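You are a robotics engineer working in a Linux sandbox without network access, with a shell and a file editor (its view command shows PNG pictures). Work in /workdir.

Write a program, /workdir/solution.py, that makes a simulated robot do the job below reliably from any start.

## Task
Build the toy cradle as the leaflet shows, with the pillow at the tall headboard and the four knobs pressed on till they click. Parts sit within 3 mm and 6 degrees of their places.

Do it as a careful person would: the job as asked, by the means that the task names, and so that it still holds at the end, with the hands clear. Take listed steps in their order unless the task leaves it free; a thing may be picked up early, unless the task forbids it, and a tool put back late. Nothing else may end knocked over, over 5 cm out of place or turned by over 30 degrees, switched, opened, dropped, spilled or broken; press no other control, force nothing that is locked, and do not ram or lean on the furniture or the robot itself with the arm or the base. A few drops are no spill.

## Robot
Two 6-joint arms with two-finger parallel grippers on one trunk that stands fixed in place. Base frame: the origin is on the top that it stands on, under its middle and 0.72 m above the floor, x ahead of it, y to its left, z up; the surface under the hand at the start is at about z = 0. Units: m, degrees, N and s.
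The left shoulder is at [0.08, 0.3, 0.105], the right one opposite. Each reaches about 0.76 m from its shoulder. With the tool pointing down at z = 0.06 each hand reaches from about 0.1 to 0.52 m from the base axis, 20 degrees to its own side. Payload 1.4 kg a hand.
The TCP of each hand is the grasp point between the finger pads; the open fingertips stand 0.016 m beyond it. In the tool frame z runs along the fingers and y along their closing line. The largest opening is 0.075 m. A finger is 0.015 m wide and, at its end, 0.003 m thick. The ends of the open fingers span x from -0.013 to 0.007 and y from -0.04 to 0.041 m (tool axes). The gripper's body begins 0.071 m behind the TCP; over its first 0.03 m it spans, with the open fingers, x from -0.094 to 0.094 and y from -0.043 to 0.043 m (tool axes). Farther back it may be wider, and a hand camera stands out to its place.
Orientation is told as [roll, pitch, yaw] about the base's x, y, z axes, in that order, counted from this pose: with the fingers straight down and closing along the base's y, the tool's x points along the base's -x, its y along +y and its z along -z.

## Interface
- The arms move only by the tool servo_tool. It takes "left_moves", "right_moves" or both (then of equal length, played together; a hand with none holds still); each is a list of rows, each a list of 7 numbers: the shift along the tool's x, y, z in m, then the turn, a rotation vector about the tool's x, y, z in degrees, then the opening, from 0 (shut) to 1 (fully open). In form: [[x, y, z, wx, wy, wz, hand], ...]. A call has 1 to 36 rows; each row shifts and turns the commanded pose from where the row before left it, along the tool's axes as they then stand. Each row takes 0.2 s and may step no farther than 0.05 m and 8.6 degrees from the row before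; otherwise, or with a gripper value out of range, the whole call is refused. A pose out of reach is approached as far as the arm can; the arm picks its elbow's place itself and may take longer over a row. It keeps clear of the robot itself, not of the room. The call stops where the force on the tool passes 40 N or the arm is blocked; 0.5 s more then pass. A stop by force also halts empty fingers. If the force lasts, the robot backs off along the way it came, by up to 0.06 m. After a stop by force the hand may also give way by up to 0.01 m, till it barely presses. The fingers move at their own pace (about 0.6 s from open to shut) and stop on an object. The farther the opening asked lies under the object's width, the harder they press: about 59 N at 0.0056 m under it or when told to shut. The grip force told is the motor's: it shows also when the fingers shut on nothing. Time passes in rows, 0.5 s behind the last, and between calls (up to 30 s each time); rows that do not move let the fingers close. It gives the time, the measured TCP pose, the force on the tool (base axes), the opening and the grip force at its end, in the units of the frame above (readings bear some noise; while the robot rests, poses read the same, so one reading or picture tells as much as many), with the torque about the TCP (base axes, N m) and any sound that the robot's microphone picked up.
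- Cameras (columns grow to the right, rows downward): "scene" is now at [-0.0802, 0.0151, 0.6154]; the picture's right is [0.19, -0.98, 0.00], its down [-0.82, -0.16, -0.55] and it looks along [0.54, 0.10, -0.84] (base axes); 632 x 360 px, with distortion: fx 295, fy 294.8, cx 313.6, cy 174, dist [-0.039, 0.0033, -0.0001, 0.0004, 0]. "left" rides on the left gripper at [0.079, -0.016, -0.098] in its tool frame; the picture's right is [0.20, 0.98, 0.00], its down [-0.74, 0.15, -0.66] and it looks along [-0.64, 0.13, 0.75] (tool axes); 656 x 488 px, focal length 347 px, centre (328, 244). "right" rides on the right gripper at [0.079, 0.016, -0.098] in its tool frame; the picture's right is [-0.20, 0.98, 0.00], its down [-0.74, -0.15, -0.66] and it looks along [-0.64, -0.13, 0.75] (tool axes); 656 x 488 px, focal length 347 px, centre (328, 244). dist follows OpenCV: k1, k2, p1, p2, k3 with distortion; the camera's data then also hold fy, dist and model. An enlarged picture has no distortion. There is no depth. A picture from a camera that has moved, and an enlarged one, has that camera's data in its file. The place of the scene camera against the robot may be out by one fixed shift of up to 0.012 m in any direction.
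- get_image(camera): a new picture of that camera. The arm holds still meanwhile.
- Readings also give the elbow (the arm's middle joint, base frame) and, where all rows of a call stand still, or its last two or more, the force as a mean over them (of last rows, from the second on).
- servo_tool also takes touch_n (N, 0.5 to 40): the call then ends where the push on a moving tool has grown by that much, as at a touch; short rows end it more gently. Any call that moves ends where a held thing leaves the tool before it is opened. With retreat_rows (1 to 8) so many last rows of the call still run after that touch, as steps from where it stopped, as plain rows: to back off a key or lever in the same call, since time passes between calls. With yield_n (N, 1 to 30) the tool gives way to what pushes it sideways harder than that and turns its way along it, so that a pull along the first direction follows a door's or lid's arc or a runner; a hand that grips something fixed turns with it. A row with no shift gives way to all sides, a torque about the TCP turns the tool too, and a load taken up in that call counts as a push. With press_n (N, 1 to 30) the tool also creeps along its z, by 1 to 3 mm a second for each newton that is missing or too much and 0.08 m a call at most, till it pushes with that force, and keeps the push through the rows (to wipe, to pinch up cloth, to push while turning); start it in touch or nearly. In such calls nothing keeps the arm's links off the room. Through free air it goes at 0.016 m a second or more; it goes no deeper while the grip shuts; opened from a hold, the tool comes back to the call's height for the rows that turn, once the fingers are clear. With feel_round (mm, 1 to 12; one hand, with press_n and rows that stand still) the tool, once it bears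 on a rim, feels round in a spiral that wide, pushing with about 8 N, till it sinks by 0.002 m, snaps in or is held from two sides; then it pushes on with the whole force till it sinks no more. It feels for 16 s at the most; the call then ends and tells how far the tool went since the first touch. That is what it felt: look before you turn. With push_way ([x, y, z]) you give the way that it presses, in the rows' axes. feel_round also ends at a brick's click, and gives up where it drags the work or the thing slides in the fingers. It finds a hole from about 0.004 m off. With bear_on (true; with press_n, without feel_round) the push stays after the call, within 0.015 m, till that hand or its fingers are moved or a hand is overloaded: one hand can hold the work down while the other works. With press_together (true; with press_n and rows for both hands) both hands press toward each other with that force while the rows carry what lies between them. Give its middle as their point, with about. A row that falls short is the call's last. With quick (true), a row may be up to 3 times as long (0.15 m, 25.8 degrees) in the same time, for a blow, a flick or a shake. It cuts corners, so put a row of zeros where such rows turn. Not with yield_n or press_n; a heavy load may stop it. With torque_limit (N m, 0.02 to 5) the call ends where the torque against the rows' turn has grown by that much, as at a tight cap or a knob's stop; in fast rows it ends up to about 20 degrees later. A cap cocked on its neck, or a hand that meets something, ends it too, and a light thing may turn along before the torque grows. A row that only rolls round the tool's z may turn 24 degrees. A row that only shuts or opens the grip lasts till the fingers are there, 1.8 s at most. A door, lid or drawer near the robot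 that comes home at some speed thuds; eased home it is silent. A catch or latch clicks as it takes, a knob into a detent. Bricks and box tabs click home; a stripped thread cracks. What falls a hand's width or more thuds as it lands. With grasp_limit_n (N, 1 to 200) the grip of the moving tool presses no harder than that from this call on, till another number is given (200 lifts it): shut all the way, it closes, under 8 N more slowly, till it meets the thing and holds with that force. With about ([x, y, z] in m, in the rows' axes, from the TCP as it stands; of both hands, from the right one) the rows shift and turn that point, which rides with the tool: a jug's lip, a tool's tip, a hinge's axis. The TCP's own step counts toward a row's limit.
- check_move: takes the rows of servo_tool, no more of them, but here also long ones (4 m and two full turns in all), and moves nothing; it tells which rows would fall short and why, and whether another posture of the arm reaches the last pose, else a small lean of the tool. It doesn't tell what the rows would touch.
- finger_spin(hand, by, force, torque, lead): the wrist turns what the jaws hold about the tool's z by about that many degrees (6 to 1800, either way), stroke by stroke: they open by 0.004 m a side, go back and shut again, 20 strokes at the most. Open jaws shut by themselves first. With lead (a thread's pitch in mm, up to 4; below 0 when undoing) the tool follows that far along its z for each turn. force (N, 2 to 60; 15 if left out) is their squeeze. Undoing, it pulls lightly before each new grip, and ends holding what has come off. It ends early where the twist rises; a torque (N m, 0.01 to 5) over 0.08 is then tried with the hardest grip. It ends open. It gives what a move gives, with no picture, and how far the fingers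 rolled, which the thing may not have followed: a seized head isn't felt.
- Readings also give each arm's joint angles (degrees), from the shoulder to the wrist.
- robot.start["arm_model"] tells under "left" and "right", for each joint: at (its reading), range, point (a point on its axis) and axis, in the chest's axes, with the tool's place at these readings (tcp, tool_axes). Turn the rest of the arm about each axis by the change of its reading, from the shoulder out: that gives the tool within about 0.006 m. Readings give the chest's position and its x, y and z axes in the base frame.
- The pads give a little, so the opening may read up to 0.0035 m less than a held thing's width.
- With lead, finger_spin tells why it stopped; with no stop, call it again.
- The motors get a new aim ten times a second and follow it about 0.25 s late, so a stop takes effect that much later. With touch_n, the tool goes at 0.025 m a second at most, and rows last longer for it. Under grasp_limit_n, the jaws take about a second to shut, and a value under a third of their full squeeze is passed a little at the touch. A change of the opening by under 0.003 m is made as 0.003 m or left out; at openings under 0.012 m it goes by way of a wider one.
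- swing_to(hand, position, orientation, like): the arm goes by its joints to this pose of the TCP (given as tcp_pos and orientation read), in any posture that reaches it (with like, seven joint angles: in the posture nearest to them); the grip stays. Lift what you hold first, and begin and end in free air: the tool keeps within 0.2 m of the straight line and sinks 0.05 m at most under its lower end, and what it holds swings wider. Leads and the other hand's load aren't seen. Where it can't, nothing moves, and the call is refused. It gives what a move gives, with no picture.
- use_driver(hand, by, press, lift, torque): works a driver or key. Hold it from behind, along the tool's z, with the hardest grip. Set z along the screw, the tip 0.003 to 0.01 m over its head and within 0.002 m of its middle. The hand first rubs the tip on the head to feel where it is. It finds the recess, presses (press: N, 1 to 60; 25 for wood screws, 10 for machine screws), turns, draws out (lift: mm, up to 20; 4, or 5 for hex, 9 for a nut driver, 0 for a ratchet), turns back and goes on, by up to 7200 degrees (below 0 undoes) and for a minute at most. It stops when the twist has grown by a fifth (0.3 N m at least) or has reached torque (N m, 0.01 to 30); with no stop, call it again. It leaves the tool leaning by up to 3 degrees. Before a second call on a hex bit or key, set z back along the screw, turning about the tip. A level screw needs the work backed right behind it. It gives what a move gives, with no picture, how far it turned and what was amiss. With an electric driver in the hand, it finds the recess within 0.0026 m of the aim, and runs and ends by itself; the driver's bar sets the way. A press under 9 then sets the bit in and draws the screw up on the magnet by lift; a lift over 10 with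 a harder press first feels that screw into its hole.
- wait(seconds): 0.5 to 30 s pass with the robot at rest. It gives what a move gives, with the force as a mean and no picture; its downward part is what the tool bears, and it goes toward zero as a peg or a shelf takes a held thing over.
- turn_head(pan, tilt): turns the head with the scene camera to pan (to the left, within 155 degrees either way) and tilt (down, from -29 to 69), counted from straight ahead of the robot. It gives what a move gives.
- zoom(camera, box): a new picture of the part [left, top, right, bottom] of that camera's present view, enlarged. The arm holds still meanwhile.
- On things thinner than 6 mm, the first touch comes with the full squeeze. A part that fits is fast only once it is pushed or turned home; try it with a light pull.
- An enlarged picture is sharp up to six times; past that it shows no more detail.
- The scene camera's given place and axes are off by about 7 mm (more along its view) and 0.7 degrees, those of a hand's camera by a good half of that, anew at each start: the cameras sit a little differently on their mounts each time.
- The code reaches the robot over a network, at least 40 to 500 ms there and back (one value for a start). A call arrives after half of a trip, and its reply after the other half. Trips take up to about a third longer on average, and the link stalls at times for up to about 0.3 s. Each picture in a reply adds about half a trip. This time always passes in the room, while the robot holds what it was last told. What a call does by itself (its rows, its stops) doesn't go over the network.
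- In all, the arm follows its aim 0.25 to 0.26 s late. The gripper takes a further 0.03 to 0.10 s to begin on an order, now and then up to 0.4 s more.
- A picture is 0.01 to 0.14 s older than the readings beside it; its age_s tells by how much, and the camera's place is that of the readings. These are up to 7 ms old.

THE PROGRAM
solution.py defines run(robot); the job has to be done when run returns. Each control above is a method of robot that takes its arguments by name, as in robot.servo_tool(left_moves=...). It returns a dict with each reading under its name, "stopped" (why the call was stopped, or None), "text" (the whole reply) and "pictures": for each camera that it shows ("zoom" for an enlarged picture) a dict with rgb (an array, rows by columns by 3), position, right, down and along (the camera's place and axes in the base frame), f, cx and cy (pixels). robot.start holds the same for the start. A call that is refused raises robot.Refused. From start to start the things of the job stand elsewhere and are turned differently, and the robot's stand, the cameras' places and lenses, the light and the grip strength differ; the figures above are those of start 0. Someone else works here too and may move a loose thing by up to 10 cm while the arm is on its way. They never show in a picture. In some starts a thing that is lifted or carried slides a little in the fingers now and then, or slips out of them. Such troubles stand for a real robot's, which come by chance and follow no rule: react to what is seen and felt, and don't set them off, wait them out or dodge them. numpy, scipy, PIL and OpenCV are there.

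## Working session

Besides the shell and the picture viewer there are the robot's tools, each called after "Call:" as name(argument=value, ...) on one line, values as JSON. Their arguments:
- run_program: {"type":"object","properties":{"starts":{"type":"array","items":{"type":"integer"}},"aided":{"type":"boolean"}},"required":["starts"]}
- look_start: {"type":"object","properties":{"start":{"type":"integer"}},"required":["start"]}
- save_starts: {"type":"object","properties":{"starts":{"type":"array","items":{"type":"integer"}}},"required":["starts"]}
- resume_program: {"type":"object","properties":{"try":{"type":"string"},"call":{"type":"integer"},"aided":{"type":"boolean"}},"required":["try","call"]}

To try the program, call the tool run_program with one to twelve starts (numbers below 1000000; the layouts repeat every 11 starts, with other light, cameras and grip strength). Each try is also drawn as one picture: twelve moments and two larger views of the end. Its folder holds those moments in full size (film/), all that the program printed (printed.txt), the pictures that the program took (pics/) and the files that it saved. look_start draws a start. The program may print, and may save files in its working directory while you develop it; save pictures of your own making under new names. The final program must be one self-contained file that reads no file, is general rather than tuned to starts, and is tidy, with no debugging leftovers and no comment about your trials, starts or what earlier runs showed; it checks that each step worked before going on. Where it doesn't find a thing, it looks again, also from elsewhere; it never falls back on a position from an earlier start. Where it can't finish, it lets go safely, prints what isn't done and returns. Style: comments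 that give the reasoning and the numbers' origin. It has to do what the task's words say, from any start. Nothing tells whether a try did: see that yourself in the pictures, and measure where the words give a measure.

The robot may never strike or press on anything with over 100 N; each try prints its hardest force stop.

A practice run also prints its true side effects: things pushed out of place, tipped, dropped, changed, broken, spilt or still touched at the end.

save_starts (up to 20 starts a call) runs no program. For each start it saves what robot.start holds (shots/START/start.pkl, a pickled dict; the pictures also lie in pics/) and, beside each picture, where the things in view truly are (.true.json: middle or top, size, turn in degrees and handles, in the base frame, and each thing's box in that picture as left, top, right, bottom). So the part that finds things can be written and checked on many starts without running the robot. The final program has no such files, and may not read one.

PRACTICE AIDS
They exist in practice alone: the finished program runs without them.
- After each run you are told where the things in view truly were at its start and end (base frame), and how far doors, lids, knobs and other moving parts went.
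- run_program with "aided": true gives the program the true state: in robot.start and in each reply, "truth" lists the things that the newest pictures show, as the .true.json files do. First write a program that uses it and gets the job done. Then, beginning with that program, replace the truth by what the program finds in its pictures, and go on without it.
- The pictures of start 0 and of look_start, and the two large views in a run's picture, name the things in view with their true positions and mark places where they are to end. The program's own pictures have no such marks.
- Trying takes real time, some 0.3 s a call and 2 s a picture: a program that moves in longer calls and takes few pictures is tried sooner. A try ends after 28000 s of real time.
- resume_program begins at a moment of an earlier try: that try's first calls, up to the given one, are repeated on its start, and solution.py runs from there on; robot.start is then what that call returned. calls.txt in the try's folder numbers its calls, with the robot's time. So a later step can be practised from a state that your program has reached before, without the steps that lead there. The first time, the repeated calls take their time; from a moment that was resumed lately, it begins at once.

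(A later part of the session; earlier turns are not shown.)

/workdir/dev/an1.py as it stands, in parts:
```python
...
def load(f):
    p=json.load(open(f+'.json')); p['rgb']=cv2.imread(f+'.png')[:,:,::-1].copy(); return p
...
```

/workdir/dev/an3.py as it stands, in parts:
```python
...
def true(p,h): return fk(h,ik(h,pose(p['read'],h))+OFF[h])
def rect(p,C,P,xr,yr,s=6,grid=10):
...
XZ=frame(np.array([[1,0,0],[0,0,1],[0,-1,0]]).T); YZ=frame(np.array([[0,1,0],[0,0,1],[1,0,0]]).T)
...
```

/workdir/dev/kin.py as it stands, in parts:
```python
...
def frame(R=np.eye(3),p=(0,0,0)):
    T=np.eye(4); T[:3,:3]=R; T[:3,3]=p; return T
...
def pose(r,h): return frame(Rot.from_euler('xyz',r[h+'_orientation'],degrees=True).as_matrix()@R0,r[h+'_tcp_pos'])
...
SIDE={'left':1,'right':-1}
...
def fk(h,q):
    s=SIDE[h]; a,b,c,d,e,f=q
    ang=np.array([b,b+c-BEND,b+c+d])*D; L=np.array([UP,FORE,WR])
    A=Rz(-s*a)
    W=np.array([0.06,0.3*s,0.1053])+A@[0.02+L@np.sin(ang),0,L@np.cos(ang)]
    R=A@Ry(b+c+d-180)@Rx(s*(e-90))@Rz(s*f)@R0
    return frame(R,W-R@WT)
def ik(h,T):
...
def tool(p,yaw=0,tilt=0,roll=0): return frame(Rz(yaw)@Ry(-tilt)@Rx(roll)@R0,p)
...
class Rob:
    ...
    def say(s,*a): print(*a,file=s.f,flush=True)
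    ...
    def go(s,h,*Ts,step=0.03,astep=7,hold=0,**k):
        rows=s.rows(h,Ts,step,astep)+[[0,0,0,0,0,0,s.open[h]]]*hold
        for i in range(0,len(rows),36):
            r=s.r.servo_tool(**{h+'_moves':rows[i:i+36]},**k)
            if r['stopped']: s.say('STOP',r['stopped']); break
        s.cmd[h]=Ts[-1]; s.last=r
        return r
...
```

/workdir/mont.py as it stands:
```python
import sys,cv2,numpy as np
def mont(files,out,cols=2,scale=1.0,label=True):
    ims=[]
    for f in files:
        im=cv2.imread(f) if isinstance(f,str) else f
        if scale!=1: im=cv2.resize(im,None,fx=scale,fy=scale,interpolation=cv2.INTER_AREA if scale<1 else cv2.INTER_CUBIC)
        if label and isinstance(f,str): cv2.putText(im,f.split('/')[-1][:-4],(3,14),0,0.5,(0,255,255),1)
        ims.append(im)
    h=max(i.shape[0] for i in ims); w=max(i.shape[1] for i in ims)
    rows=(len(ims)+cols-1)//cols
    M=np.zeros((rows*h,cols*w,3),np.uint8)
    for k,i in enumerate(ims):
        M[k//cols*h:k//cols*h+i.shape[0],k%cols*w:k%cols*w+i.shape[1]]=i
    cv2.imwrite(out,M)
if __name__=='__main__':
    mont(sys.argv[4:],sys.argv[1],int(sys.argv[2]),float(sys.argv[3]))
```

View /workdir/tmp/a.png

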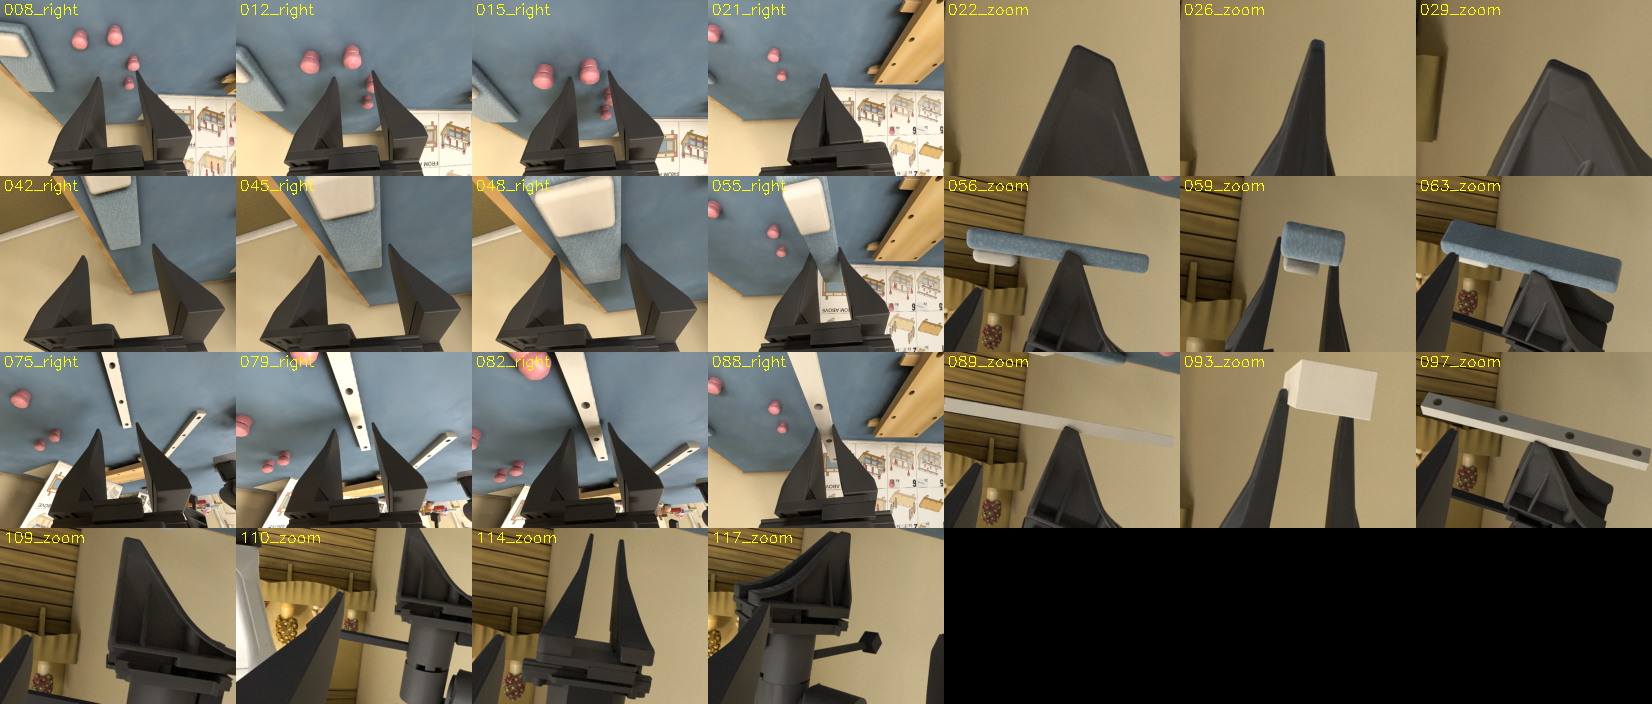

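```bash
cd /workdir; cp mont.py dev/; python3 dev/an3.py
```

```text
(no output)
```

View /workdir/tmp/a.png

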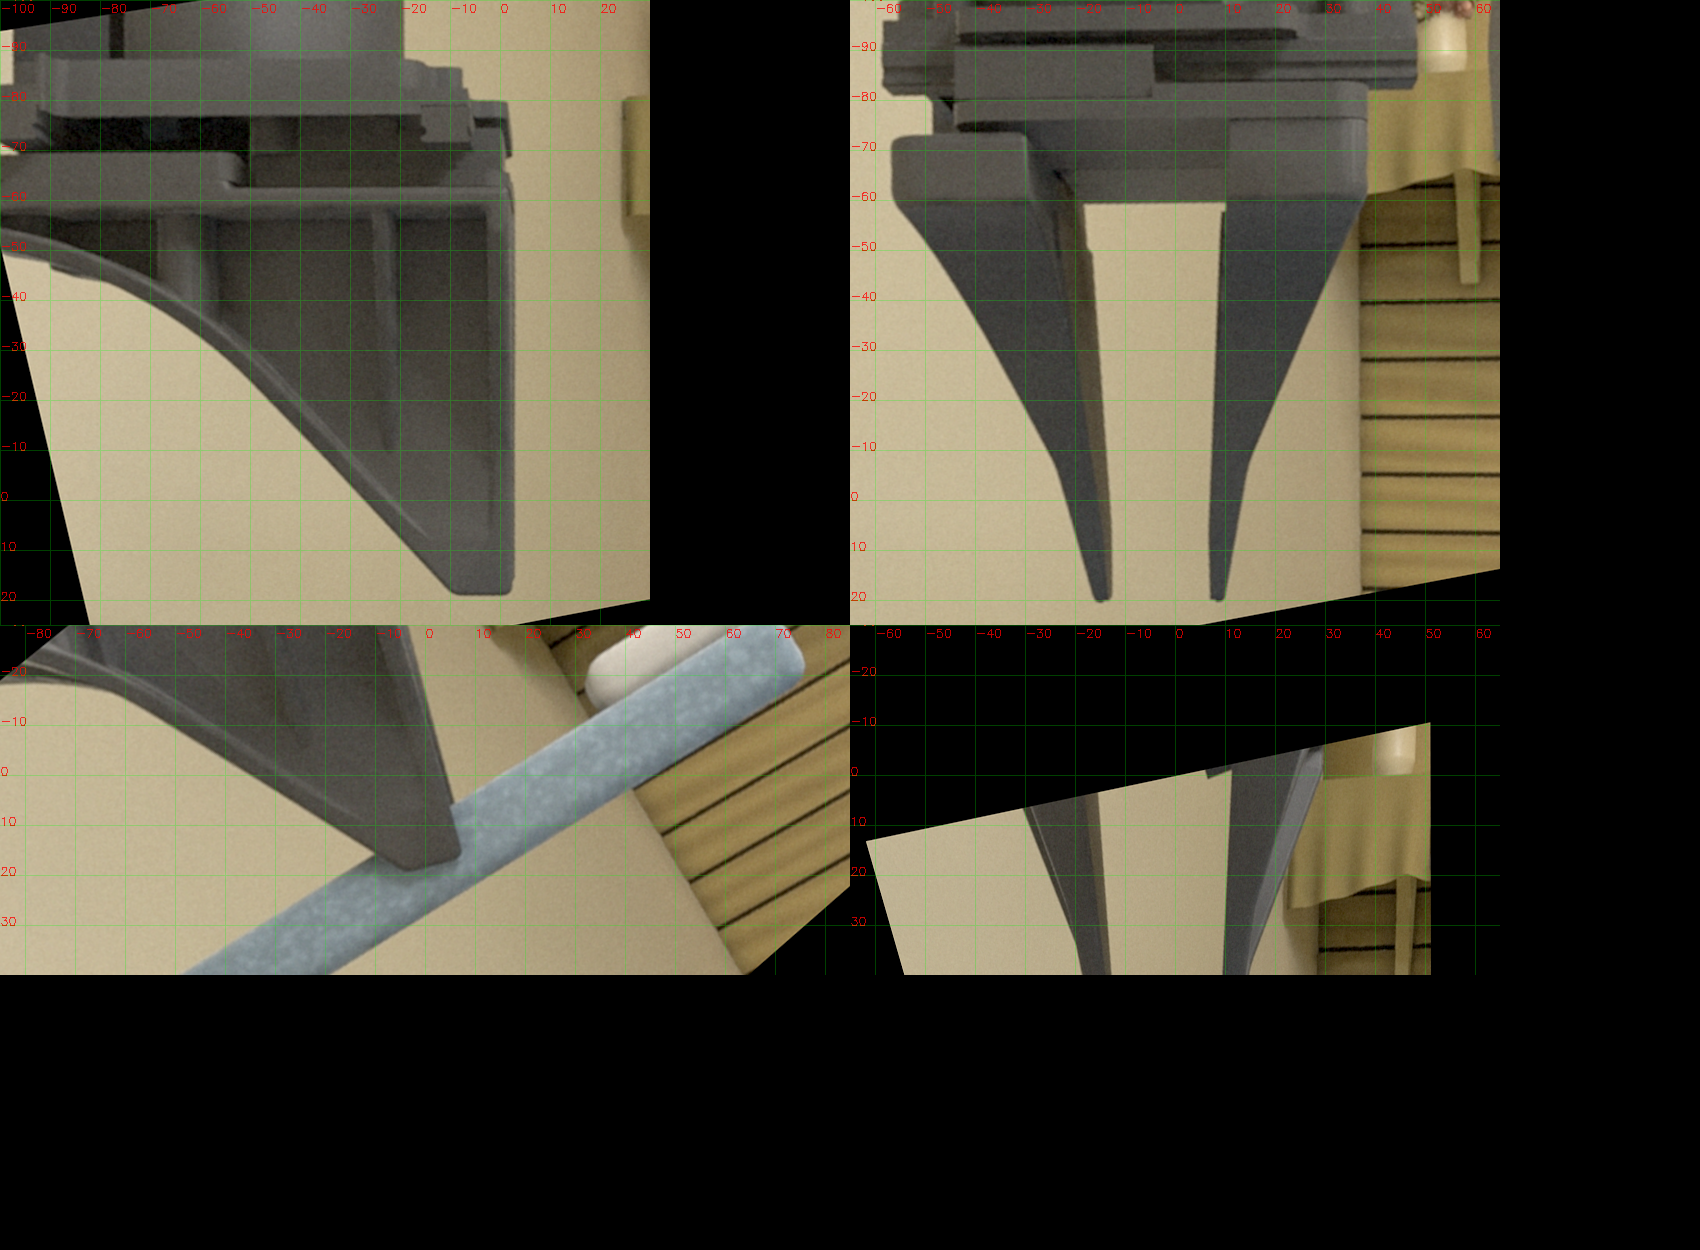

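```bash
cd /workdir; cat > dev/an4.py <<'E'
import sys; sys.path.insert(0,'/workdir/dev')
from an3 import *
from mont import mont
L=pickle.load(open('runs/006_start0/log.pkl','rb'))
g=lambda t:[p for p in L if p['tag']==t]
out=[]
for p,xr,yr,s in [(g('spindle')[0],(-20,20),(-15,80),8),(g('spindle')[1],(-15,15),(30,77),16),(g('foot')[0],(-60,60),(-45,65),7),(g('head')[0],(-60,60),(-20,90),7)]:
    out.append(rect(p,true(p,'right')@CAM['right'],true(p,'left')@frame(Ry(15))@XZ,xr,yr,s))
cv2.imwrite('tmp/a.png',np.vstack([np.hstack([o[:750] for o in out[2:]]),np.pad(np.hstack([o[:750] for o in out[:2]]),((0,0),(0,880),(0,0)))]))
E
python3 dev/an4.py
```

```text
(no output)
```

View /workdir/tmp/a.png

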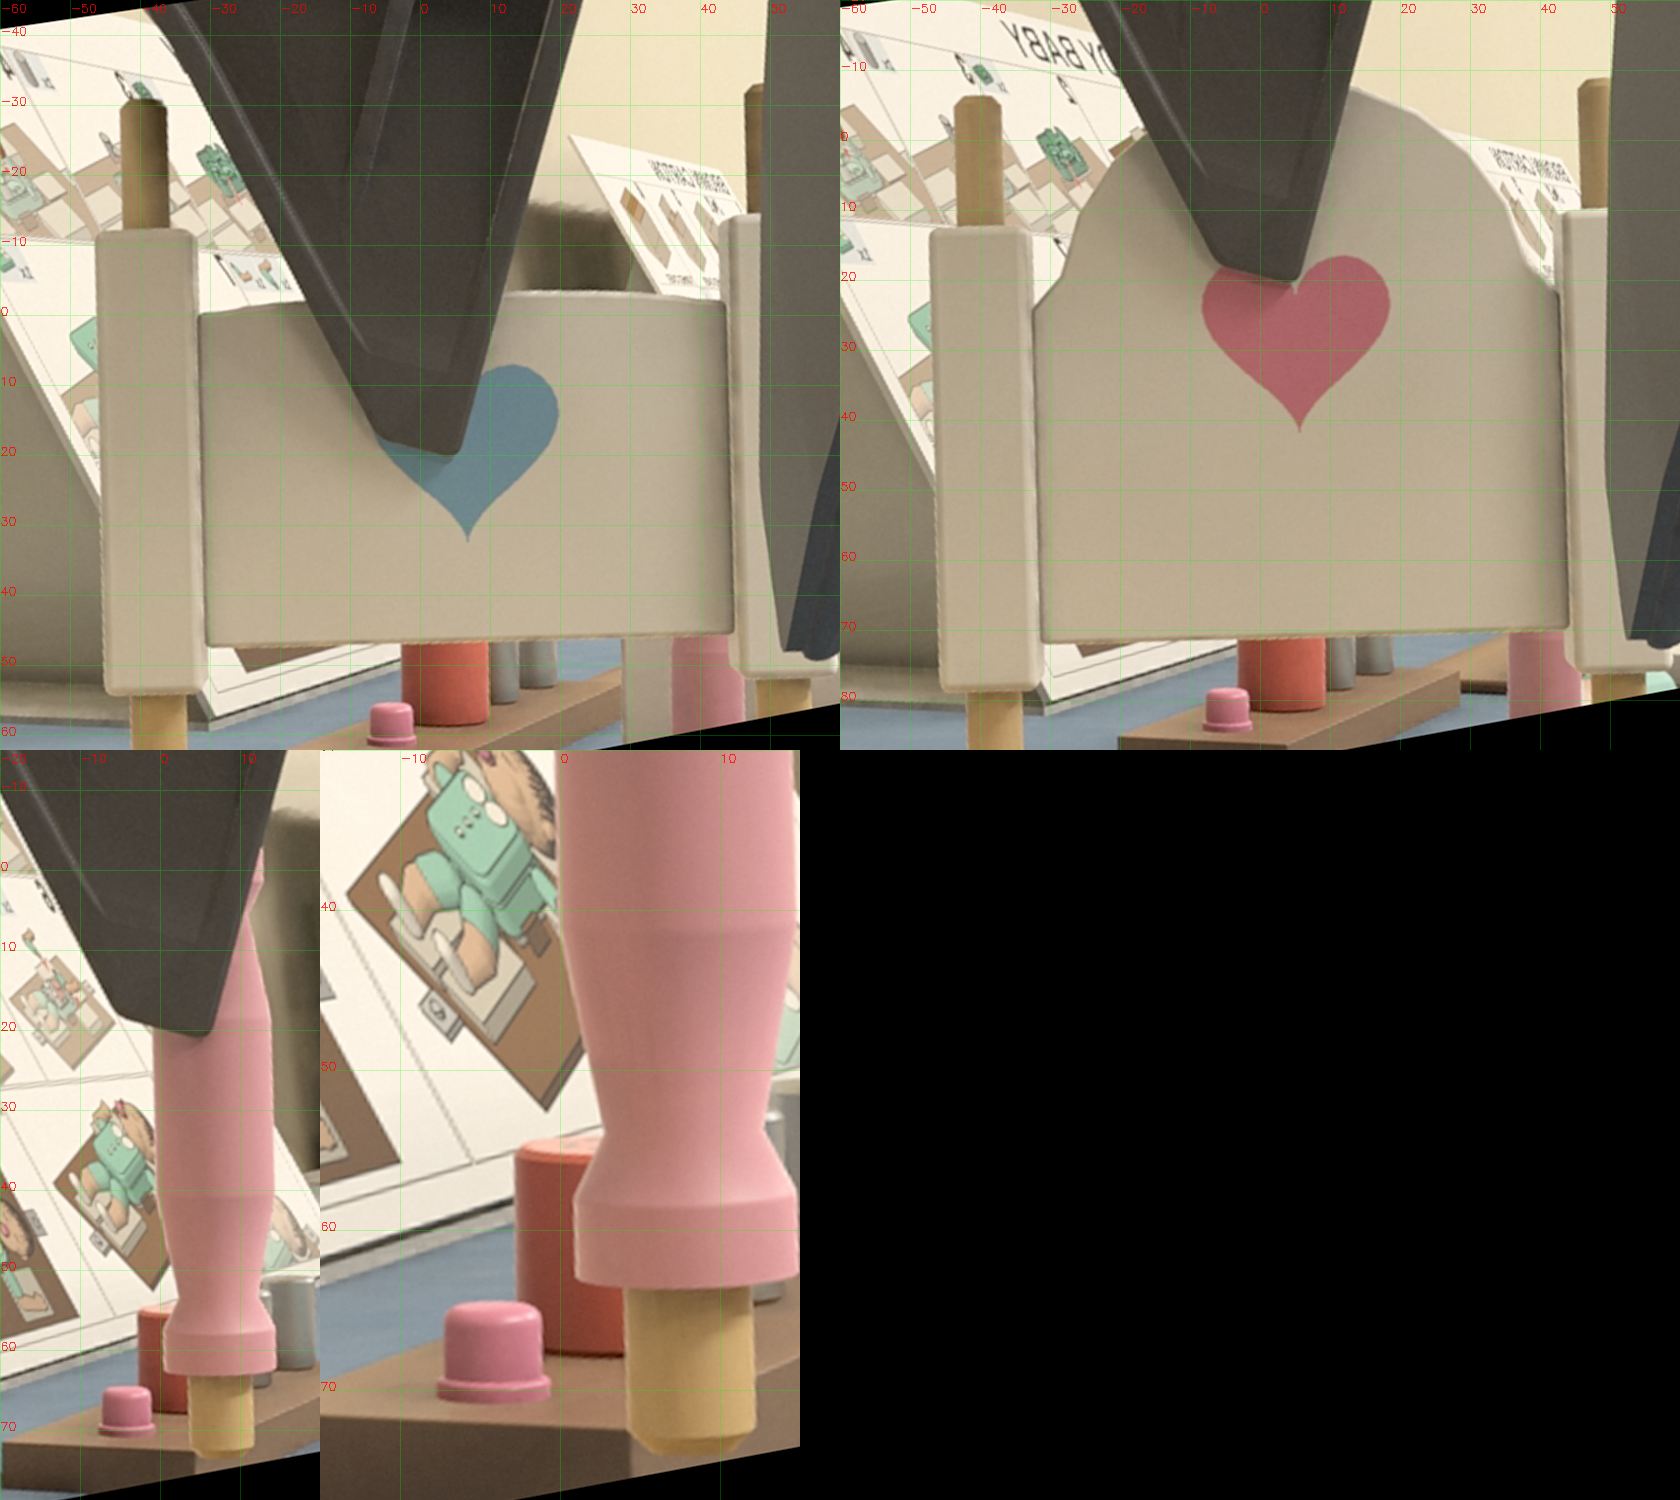

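```bash
cd /workdir
cat > solution.py <<'E'
import sys; sys.path.insert(0,'/workdir/dev')
from kin import *
def run(robot):
    R=Rob(robot); rng=np.random.default_rng(0); out=[]
    def err(h,T,tag):
        M=pose(R.last,h); out.append((h,tag,1000*(M[:3,3]-T[:3,3]),ik(h,M)-ik(h,T)))
        R.say(h,tag,out[-1][2].round(1),out[-1][3].round(2))
    DB=np.array([0.45,0.8,0.8,0.7,0.7,0.7])
    for h,T0 in [('left',tool([0.33,0.1,0.12],-36,15)),('right',tool([0.42,-0.15,0.14],30,25))]:
        R.go(h,frame(p=[0,0,0.04])@T0)
        for mode in ['dith1','dith2','dith3','appr','dithdown']:
            for k in range(6):
                T=frame(p=rng.normal(0,0.002,3))@T0; q=ik(h,T)
                R.go(h,fk(h,q+rng.normal(0,1.5,6)))
                S=np.array([1,1,-1,1,1,1])
                if mode=='dith1': Ts=[fk(h,q+DB*S*a*(-1)**i) for i,a in enumerate(np.linspace(2.5,0.3,12))]+[T]
                if mode=='dith2': Ts=[fk(h,q+DB*S*a*(-1)**i) for i,a in enumerate(np.linspace(2,0.3,10)) for _ in (0,1)]+[T]
                if mode=='dith3': Ts=[fk(h,q+DB*S*a*(-1)**i) for i,a in enumerate(np.linspace(3.5,0.3,24))]+[T]
                if mode=='appr':
                    qu=ik(h,frame(p=[0,0,0.02])@T)+[1.5,0,0,0,2,2]
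                    Ts=[fk(h,qu)]*2+[fk(h,qu+(q-qu)*a) for a in np.linspace(0.2,1,5)]
                if mode=='dithdown': Ts=[fk(h,ik(h,frame(p=[0,0,max(0,0.012-0.001*i)])@T)+DB*S*1.8*(-1)**i) for i in range(14)]+[T]
                R.go(h,*Ts,hold=1); err(h,T,mode)
            E=np.array([np.r_[o[2],o[3]] for o in out[-6:]]); R.say('==',h,mode,'mean',E.mean(0).round(2),'sd',E.std(0,ddof=1).round(2))
        R.go(h,tool([0.3,0.3*SIDE[h],0.15],0,15))
E
```

```text
(no output)
```

Call:
run_program(starts=[0], aided=true)

```text
start 0: the program ran to its end; ended at 297 s after 124 calls; force stops 0; side effects: none; picture: runs/008_start0/film.png
truly, at the start (base frame, m): cradle floor middle [0.342, 0.091, 0.018], turned -1.0 degrees; headboard middle [0.299, 0.378, 0.054], turned -103.0 degrees; footboard middle [0.288, 0.33, 0.053], turned -103.0 degrees; spindle middle [0.248, 0.287, 0.048], turned -103.0 degrees; spindle middle [0.306, 0.274, 0.048], turned -103.0 degrees; spindle middle [0.238, 0.243, 0.048], turned -103.0 degrees; spindle middle [0.296, 0.229, 0.048], turned -103.0 degrees; cradle mattress middle [0.378, -0.371, 0.013], turned -5.0 degrees; cradle rail middle [0.163, 0.007, 0.005], turned 52.0 degrees; cradle rail middle [0.197, -0.204, 0.005], turned 67.0 degrees; cradle knob middle [0.367, -0.189, 0.012], turned 168.0 degrees; cradle knob middle [0.314, -0.223, 0.012], turned -59.0 degrees; cradle knob middle [0.427, -0.188, 0.012], turned 143.0 degrees; cradle knob middle [0.322, -0.271, 0.012], turned -168.0 degrees; peg holder middle [0.283, 0.309, 0.008], turned -103.0 degrees; soother middle [0.438, 0.44, 0.015], turned -90.0 degrees
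truly, at the end (base frame, m): cradle floor middle [0.342, 0.091, 0.018], turned -1.0 degrees; headboard middle [0.299, 0.378, 0.054], turned -103.0 degrees; footboard middle [0.288, 0.33, 0.053], turned -103.0 degrees; spindle middle [0.248, 0.287, 0.048], turned -103.0 degrees; spindle middle [0.306, 0.274, 0.048], turned -103.0 degrees; spindle middle [0.238, 0.243, 0.048], turned -103.0 degrees; spindle middle [0.296, 0.229, 0.048], turned -103.0 degrees; cradle mattress middle [0.378, -0.371, 0.013], turned -5.0 degrees; cradle rail middle [0.163, 0.007, 0.005], turned 52.0 degrees; cradle rail middle [0.197, -0.204, 0.005], turned 67.0 degrees; cradle knob middle [0.367, -0.189, 0.012], turned 168.0 degrees; cradle knob middle [0.314, -0.223, 0.012], turned -59.0 degrees; cradle knob middle [0.427, -0.188, 0.012], turned 143.0 degrees; cradle knob middle [0.322, -0.271, 0.012], turned -168.0 degrees; peg holder middle [0.283, 0.309, 0.008], turned -103.0 degrees; soother middle [0.438, 0.44, 0.015], turned -90.0 degrees
```

```bash
cd /workdir; d=$(ls -d runs/* | tail -1); grep == $d/log.txt
```

```text
== left dith1 mean [-0.88  0.83 -2.51  0.07  0.23  0.27  0.03  0.2   0.04] sd [0.77 0.85 1.51 0.08 0.28 0.1  0.29 0.05 0.2 ]
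== left dith2 mean [-0.72  0.98 -0.92 -0.05 -0.    0.19  0.08  0.01 -0.06] sd [0.52 0.37 0.83 0.05 0.05 0.22 0.09 0.08 0.11]
== left dith3 mean [-0.7   0.99 -2.01 -0.06  0.16  0.24  0.04  0.02  0.01] sd [0.3  0.24 0.64 0.04 0.08 0.09 0.05 0.05 0.06]
== left appr mean [-1.59 -0.14  2.93  0.38  0.04 -0.74  1.03  0.58  0.69] sd [0.36 0.46 3.63 0.05 0.62 0.16 0.2  0.1  0.11]
== left dithdown mean [-2.44  0.79 -0.39  0.15 -0.1   0.17  0.4   0.08  0.18] sd [0.58 0.79 2.11 0.12 0.47 0.13 0.05 0.1  0.13]
== right dith1 mean [-0.31 -0.43 -2.82 -0.    0.26  0.23 -0.07  0.08 -0.04] sd [1.06 0.86 1.15 0.12 0.16 0.15 0.24 0.15 0.06]
== right dith2 mean [-1.47 -0.95 -1.43 -0.06 -0.23  0.56 -0.14 -0.06 -0.15] sd [0.54 0.27 0.54 0.05 0.14 0.21 0.11 0.05 0.05]
== right dith3 mean [-1.47 -0.93 -2.82 -0.04 -0.11  0.7  -0.26 -0.05 -0.21] sd [0.45 0.43 0.74 0.05 0.09 0.12 0.05 0.07 0.06]
== right appr mean [-0.55  0.17 -0.22  0.28  0.42 -0.61  0.72  0.65  0.46] sd [0.49 0.55 3.86 0.08 0.6  0.13 0.12 0.12 0.17]
== right dithdown mean [-1.03 -0.34 -2.12  0.    0.1   0.26  0.03 -0.09 -0.25] sd [0.47 0.81 1.74 0.11 0.17 0.28 0.17 0.13 0.09]
```

```bash
cd /workdir
mkdir -p src; cat > src/a_base.py <<'E'
import math

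import cv2
import numpy as np
from scipy.spatial import ConvexHull
from scipy.spatial.transform import Rotation

MM = 0.001
DEG = math.pi / 180


# ---------------------------------------------------------------- poses

def rot(vector):
    return cv2.Rodrigues(np.asarray(vector, float))[0]


def rotvec(matrix):
    return Rotation.from_matrix(matrix).as_rotvec()


def rx(angle):
    return rot([angle * DEG, 0, 0])


def ry(angle):
    return rot([0, angle * DEG, 0])


def rz(angle):
    return rot([0, 0, angle * DEG])


def frame(axes=np.eye(3), origin=(0, 0, 0)):
    pose = np.eye(4)
    pose[:3, :3], pose[:3, 3] = axes, origin
    return pose


def shift(x=0.0, y=0.0, z=0.0):
    return frame(origin=(x, y, z))


def inv(pose):
    return frame(pose[:3, :3].T, -pose[:3, :3].T @ pose[:3, 3])


def apply(pose, points):
    return np.asarray(points) @ pose[:3, :3].T + pose[:3, 3]


def twist(pose):
    """A small pose as six numbers: its shift and its rotation vector."""
    return np.r_[pose[:3, 3], rotvec(pose[:3, :3])]


def untwist(six):
    return frame(rot(six[3:]), six[:3])


def norm(vector):
    return float(np.linalg.norm(vector))


def heading(vector):
    return math.atan2(vector[1], vector[0]) / DEG


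def lean(pose):
    """Degrees between a pose's z and the vertical."""
    return math.acos(np.clip(pose[2, 2], -1, 1)) / DEG


def spread(mm, degrees):
    """Standard deviations of a twist, from mm and degrees (one number or three)."""
    return np.r_[np.ones(3) * mm * MM, np.ones(3) * degrees * DEG]


# ---------------------------------------------------------------- the arms

# Lengths, the forearm's built-in bend and the joint ranges are those of robot.start["arm_model"].
SIDE = {"left": 1, "right": -1}
UPPER_ARM, FOREARM, WRIST, BEND, SHOULDER_OUT = 0.264, 0.25224, 0.074, 13.76, 0.02
WRIST_IN_TOOL = np.array([-0.044, 0, -0.1663])
RANGES = np.array([[-148, 173], [-88, 118], [2, 175], [-88, 88], [2, 178], [-118, 118]])
DOWN = np.diag([-1.0, 1, -1])


def arm_base(hand):
    return np.array([0.06, 0.3 * SIDE[hand], 0.1053])


def forward(hand, joints):
    side = SIDE[hand]
    a, b, c, d, e, f = joints
    slopes = np.array([b, b + c - BEND, b + c + d]) * DEG
    links = np.array([UPPER_ARM, FOREARM, WRIST])
    plane = rz(-side * a)
    wrist = arm_base(hand) + plane @ [SHOULDER_OUT + links @ np.sin(slopes), 0, links @ np.cos(slopes)]
    axes = plane @ ry(b + c + d - 180) @ rx(side * (e - 90)) @ rz(side * f) @ DOWN
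    return frame(axes, wrist - axes @ WRIST_IN_TOOL)


def inverse(hand, pose):
    """Elbow-up joint angles for a tool pose; the arm stretched toward it if it is too far."""
    side = SIDE[hand]
    wrist = apply(pose, WRIST_IN_TOOL) - arm_base(hand)
    bearing = heading(wrist)
    m = rz(-bearing) @ pose[:3, :3] @ DOWN
    roll = math.asin(min(1, max(-1, -m[1, 2])))
    pitch, spin = math.atan2(m[0, 2], m[2, 2]), math.atan2(m[1, 0], m[1, 1])
    out = math.hypot(wrist[0], wrist[1]) - SHOULDER_OUT + WRIST * math.sin(pitch)
    up = wrist[2] + WRIST * math.cos(pitch)
    k = min(1, max(-1, (out * out + up * up - UPPER_ARM ** 2 - FOREARM ** 2) / (2 * UPPER_ARM * FOREARM)))
    b = (math.atan2(out, up) - math.atan2(FOREARM * math.sqrt(1 - k * k), UPPER_ARM + FOREARM * k)) / DEG
    c = math.acos(k) / DEG + BEND
    return np.array([-side * bearing, b, c, pitch / DEG + 180 - b - c, 90 + side * roll / DEG, side * spin / DEG])


def reach(hand, pose):
    """Degrees to the nearest joint end; an elbow within 20 degrees of straight counts as one."""
    joints = inverse(hand, pose)
    return min((joints - RANGES[:, 0]).min(), (RANGES[:, 1] - joints).min(), joints[2] - BEND - 20)


def tool(origin, yaw=0.0, tilt=0.0):
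    """Tool pose with the camera looking toward `yaw` and the fingers tilted that way from straight down."""
    return frame(rz(yaw) @ ry(-tilt) @ DOWN, origin)


def camera_mount(hand):
    """The hand camera (right, down, along) in the tool frame, as the robot tells it."""
    side = SIDE[hand]
    axes = np.array([[0.2035 * side, 0.9792, 0], [-0.739, 0.153 * side, -0.656], [-0.6425, 0.133 * side, 0.7548]])
    return frame(Rotation.from_matrix(axes.T).as_matrix(), [0.0787, -0.0167 * side, -0.097])


E
cat > src/b_shapes.py <<'E'
# ---------------------------------------------------------------- shapes

TABLE, WOOD, PINK, WHITE, BROWN, FOAM, DARK, HOLE = range(8)


class Solid:
    """A convex piece of one colour, given by its corners in mm. Vague ones only hide and obstruct."""

    def __init__(self, corners, colour, vague=False):
        hull = ConvexHull(np.asarray(corners, float) * MM)
        self.colour, self.vague = colour, vague
        self.corners = hull.points[hull.vertices]
        self.centre = self.corners.mean(0)
        self.radius = np.linalg.norm(self.corners - self.centre, axis=1).max()
        self.planes = np.unique(hull.equations.round(7), axis=0)
        face = np.repeat(np.arange(len(hull.simplices)), 3)
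        other = hull.neighbors.ravel()
        ends = hull.simplices[:, [[1, 2], [2, 0], [0, 1]]].reshape(-1, 2)
        keep = (face < other) & ((hull.equations[face, :3] * hull.equations[other, :3]).sum(1) < 0.99999)
        self.edges = hull.points[ends[keep]]
        self.sides = np.stack([hull.equations[face[keep]], hull.equations[other[keep]]], 1)

    def outline(self, eye):
        """The edges between a face that the eye sees and one that it doesn't."""
        facing = self.sides @ np.r_[eye, 1] > 0
        return self.edges[facing[:, 0] != facing[:, 1]]

    def entry(self, eye, rays):
        """How far along each unit ray the solid begins (inf on a miss)."""
        found = np.full(len(rays), np.inf)
        to_centre = self.centre - eye
        near = np.flatnonzero(to_centre @ to_centre - (rays @ to_centre) ** 2 < self.radius ** 2)
        if len(near):
            rate = rays[near] @ self.planes[:, :3].T + 1e-12
            cross = -(self.planes @ np.r_[eye, 1]) / rate
            first, last = np.where(rate < 0, cross, -np.inf).max(1), np.where(rate > 0, cross, np.inf).min(1)
            found[near] = np.where((first < last) & (first > 0), first, np.inf)
        return found

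    def gap(self, points):
        """A lower bound on each point's distance to the solid (negative inside)."""
        return (points @ self.planes[:, :3].T + self.planes[:, 3]).max(1)


def block(centre, size, colour, bevel=0.0, vague=False):
    """A box standing on `centre`, with its edges taken off by `bevel`."""
    signs = np.array([[x, y, z] for x in (-1, 1) for y in (-1, 1) for z in (-1, 1)])
    corners = [signs * (np.array(size) / 2 - bevel * (1 - axis)) for axis in np.eye(3)]
    return Solid(np.vstack(corners) + centre + [0, 0, size[2] / 2], colour, vague)


def turned(profile, colour, x=0.0, y=0.0):
    """A convex turned piece from (radius, height) pairs."""
    angles = np.arange(32) * math.pi / 16
    return Solid([[x + r * math.cos(a), y + r * math.sin(a), z] for r, z in profile for a in angles], colour)


def slab(outline, x, thickness, colour, vague=False):
    """A plate across x, from the (y, z) corners of one half."""
    return Solid([[x + s * thickness / 2, t * y, z] for y, z in outline for s in (-1, 1) for t in (-1, 1)],
                 colour, vague)


def hole(radius, x, y, z):
    return turned([(radius, z), (radius, z + 0.02)], HOLE, x, y)


def pegs(y, top):
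    """The 8 mm peg under a post or spindle and the 6.5 mm peg on it; both end in a chamfer."""
    return [turned([(2.8, -11), (4, -9.8), (4, 0)], WOOD, 0, y),
            turned([(3.25, 66), (3.25, top - 1.1), (2.2, top)], WOOD, 0, y)]


def end_board(outline):
    posts = [block((0, y, 0), (14, 14, 66), WHITE, 0.6) for y in (-45, 45)]
    return posts + pegs(-45, 85) + pegs(45, 85) + [slab(outline, 0, 7, WHITE)]


# All sizes in mm, measured in enlarged pictures of the parts. A part's origin is the middle of the
# face it rests on in the finished cradle, and its x runs along the cradle.
HOLE_X, HOLE_Y = (-84, -28, 28, 84), 45
SHAPES = {
    "floor": [block((0, 0, 20), (192, 112, 16), WOOD)]
    + [slab([(78, 20), (78, 14), (60, 5), (40, 0)], x, 12, WOOD, vague=True) for x in (-68, 68)]
    + [hole(4.4, x, y, 36) for x in HOLE_X for y in (-HOLE_Y, HOLE_Y)],
    "holder": [block((0, 0, 0), (186, 120, 16), BROWN)],
    "headboard": end_board([(38, 7), (38, 54), (31, 68), (24, 77.5), (16, 82.5), (8, 85.3), (0, 86)]),
    "footboard": end_board([(38, 7), (38, 53.5), (20, 55.3), (0, 56)]),
    "spindle": pegs(0, 74) + [turned([(7, 0), (7, 5), (5, 9)], PINK), turned([(5, 57), (7, 61), (7, 66)], PINK),
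                              turned([(5, 9), (7.2, 22), (7.2, 44), (5, 57)], PINK)],
    "mattress": [block((0, 0, 0), (148, 58, 16), FOAM, 2.5), block((52, 0, 16), (34, 46, 10), WHITE, 2.5)],
    "rail": [block((0, 0, 0), (190, 16, 10), WHITE)] + [hole(3.9, x, 0, 10) for x in HOLE_X],
    "knob": [turned([(8.5, 0), (8.5, 8)], PINK), turned([(7.5, 8), (10, 13), (10, 18), (8, 22), (4, 24)], PINK)],
}


def finger(side):
    """One finger in the tool frame, its pad in the plane y = 0: rows of (z, near x, far x, thickness)."""
    def piece(rows):
        return Solid([[x, side * y, z] for z, near, far, thick in rows for x in (near, far) for y in (0, thick)], DARK)
    return [piece([(16, 6.5, -6, 3), (-11, 6.5, -31, 8)]), piece([(-11, 6.5, -31, 8), (-38, 6.5, -60, 18), (-62, 6.5, -94, 28)])]


SHAPES["finger+"], SHAPES["finger-"] = finger(1), finger(-1)
SHAPES["palm"] = [block((-44, 0, -100), (100, 100, 38), DARK, vague=True), block((-44, 0, -200), (60, 60, 100), DARK, vague=True)]


class Body:
    """A thing of some kind at some pose."""

    def __init__(self, kind, pose):
        self.kind, self.pose, self.solids = kind, pose, SHAPES[kind]

    def corners(self):
        return apply(self.pose, np.vstack([solid.corners for solid in self.solids]))


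def gripper(pose, width):
    return [Body("finger+", pose @ shift(y=width / 2)), Body("finger-", pose @ shift(y=-width / 2)), Body("palm", pose)]


def cast(bodies, eye, rays):
    """Distance to the first solid on each unit ray, and its colour."""
    depth, colour = np.full(len(rays), np.inf), np.full(len(rays), TABLE)
    for body in bodies:
        own_eye, own_rays = apply(inv(body.pose), eye), rays @ body.pose[:3, :3]
        for solid in body.solids:
            entry = solid.entry(own_eye, own_rays)
            nearer = entry < depth
            depth[nearer], colour[nearer] = entry[nearer], solid.colour
    return depth, colour


E
cat > dev/t_col.py <<'E'
import sys,glob,json,pickle
for f in sorted(glob.glob('/workdir/src/[ab]_*.py')): exec(open(f).read())
np.set_printoptions(precision=2,suppress=True,linewidth=170)
def stats(p):
    im=cv2.GaussianBlur(p['rgb'].astype(np.float32),(0,0),1)+8
    F=np.stack([np.log(im[...,0]/im[...,1]),np.log(im[...,2]/im[...,1]),np.log(im.mean(2))],-1).reshape(-1,3)
    return F
L=pickle.load(open('runs/005_start0/log.pkl','rb'))
out=[]
for p in L[:12:1]+[pickle.load(open(f'shots/{i}/start.pkl','rb'))['pictures'][c] for c in ('scene','left','right') for i in range(0,11,2)]:
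    F=stats(p); H=np.histogram2d(F[:,1],F[:,0],bins=200,range=[[-1,1],[-1,1]])[0]
    im=np.clip(np.log1p(H)*32,0,255).astype(np.uint8); im=cv2.applyColorMap(im,cv2.COLORMAP_INFERNO); im[100,::2]=200; im[::2,100]=200; im[0]=255; im[:,0]=255
    b=F[F[:,1]-F[:,0]>0.2]; print(p.get('tag',''),np.median(b,0))
    out.append(im)
from mont import mont
mont(out,'tmp/a.png',6,1.3)
E
python3 dev/t_col.py
```

```text
floor [-0.15  0.08  4.75]
floorz [-0.14  0.08  4.72]
floor [-0.15  0.08  4.73]
floorz [-0.14  0.08  4.76]
floor [-0.15  0.08  4.79]
floorz [-0.14  0.08  4.78]
floor [-0.15  0.08  4.76]
floorz [-0.15  0.08  4.68]
floor [-0.14  0.08  4.78]
floorz [-0.14  0.08  4.71]
floor [-0.15  0.08  4.72]
floorz [-0.15  0.08  4.66]
 [-0.15  0.1   4.82]
 [-0.14  0.07  4.67]
 [-0.15  0.11  4.35]
 [-0.14  0.11  4.64]
 [-0.13  0.1   4.7 ]
 [-0.15  0.1   4.73]
 [-0.15  0.08  4.87]
 [-0.15  0.07  4.56]
 [-0.14  0.1   4.71]
 [-0.12  0.1   4.67]
 [-0.13  0.1   4.78]
 [-0.22  0.12  4.78]
 [-0.14  0.07  4.73]
 [-0.15  0.06  4.47]
 [-0.13  0.1   4.78]
 [-0.13  0.09  4.59]
 [-0.13  0.09  4.64]
 [-0.18  0.11  4.64]
```

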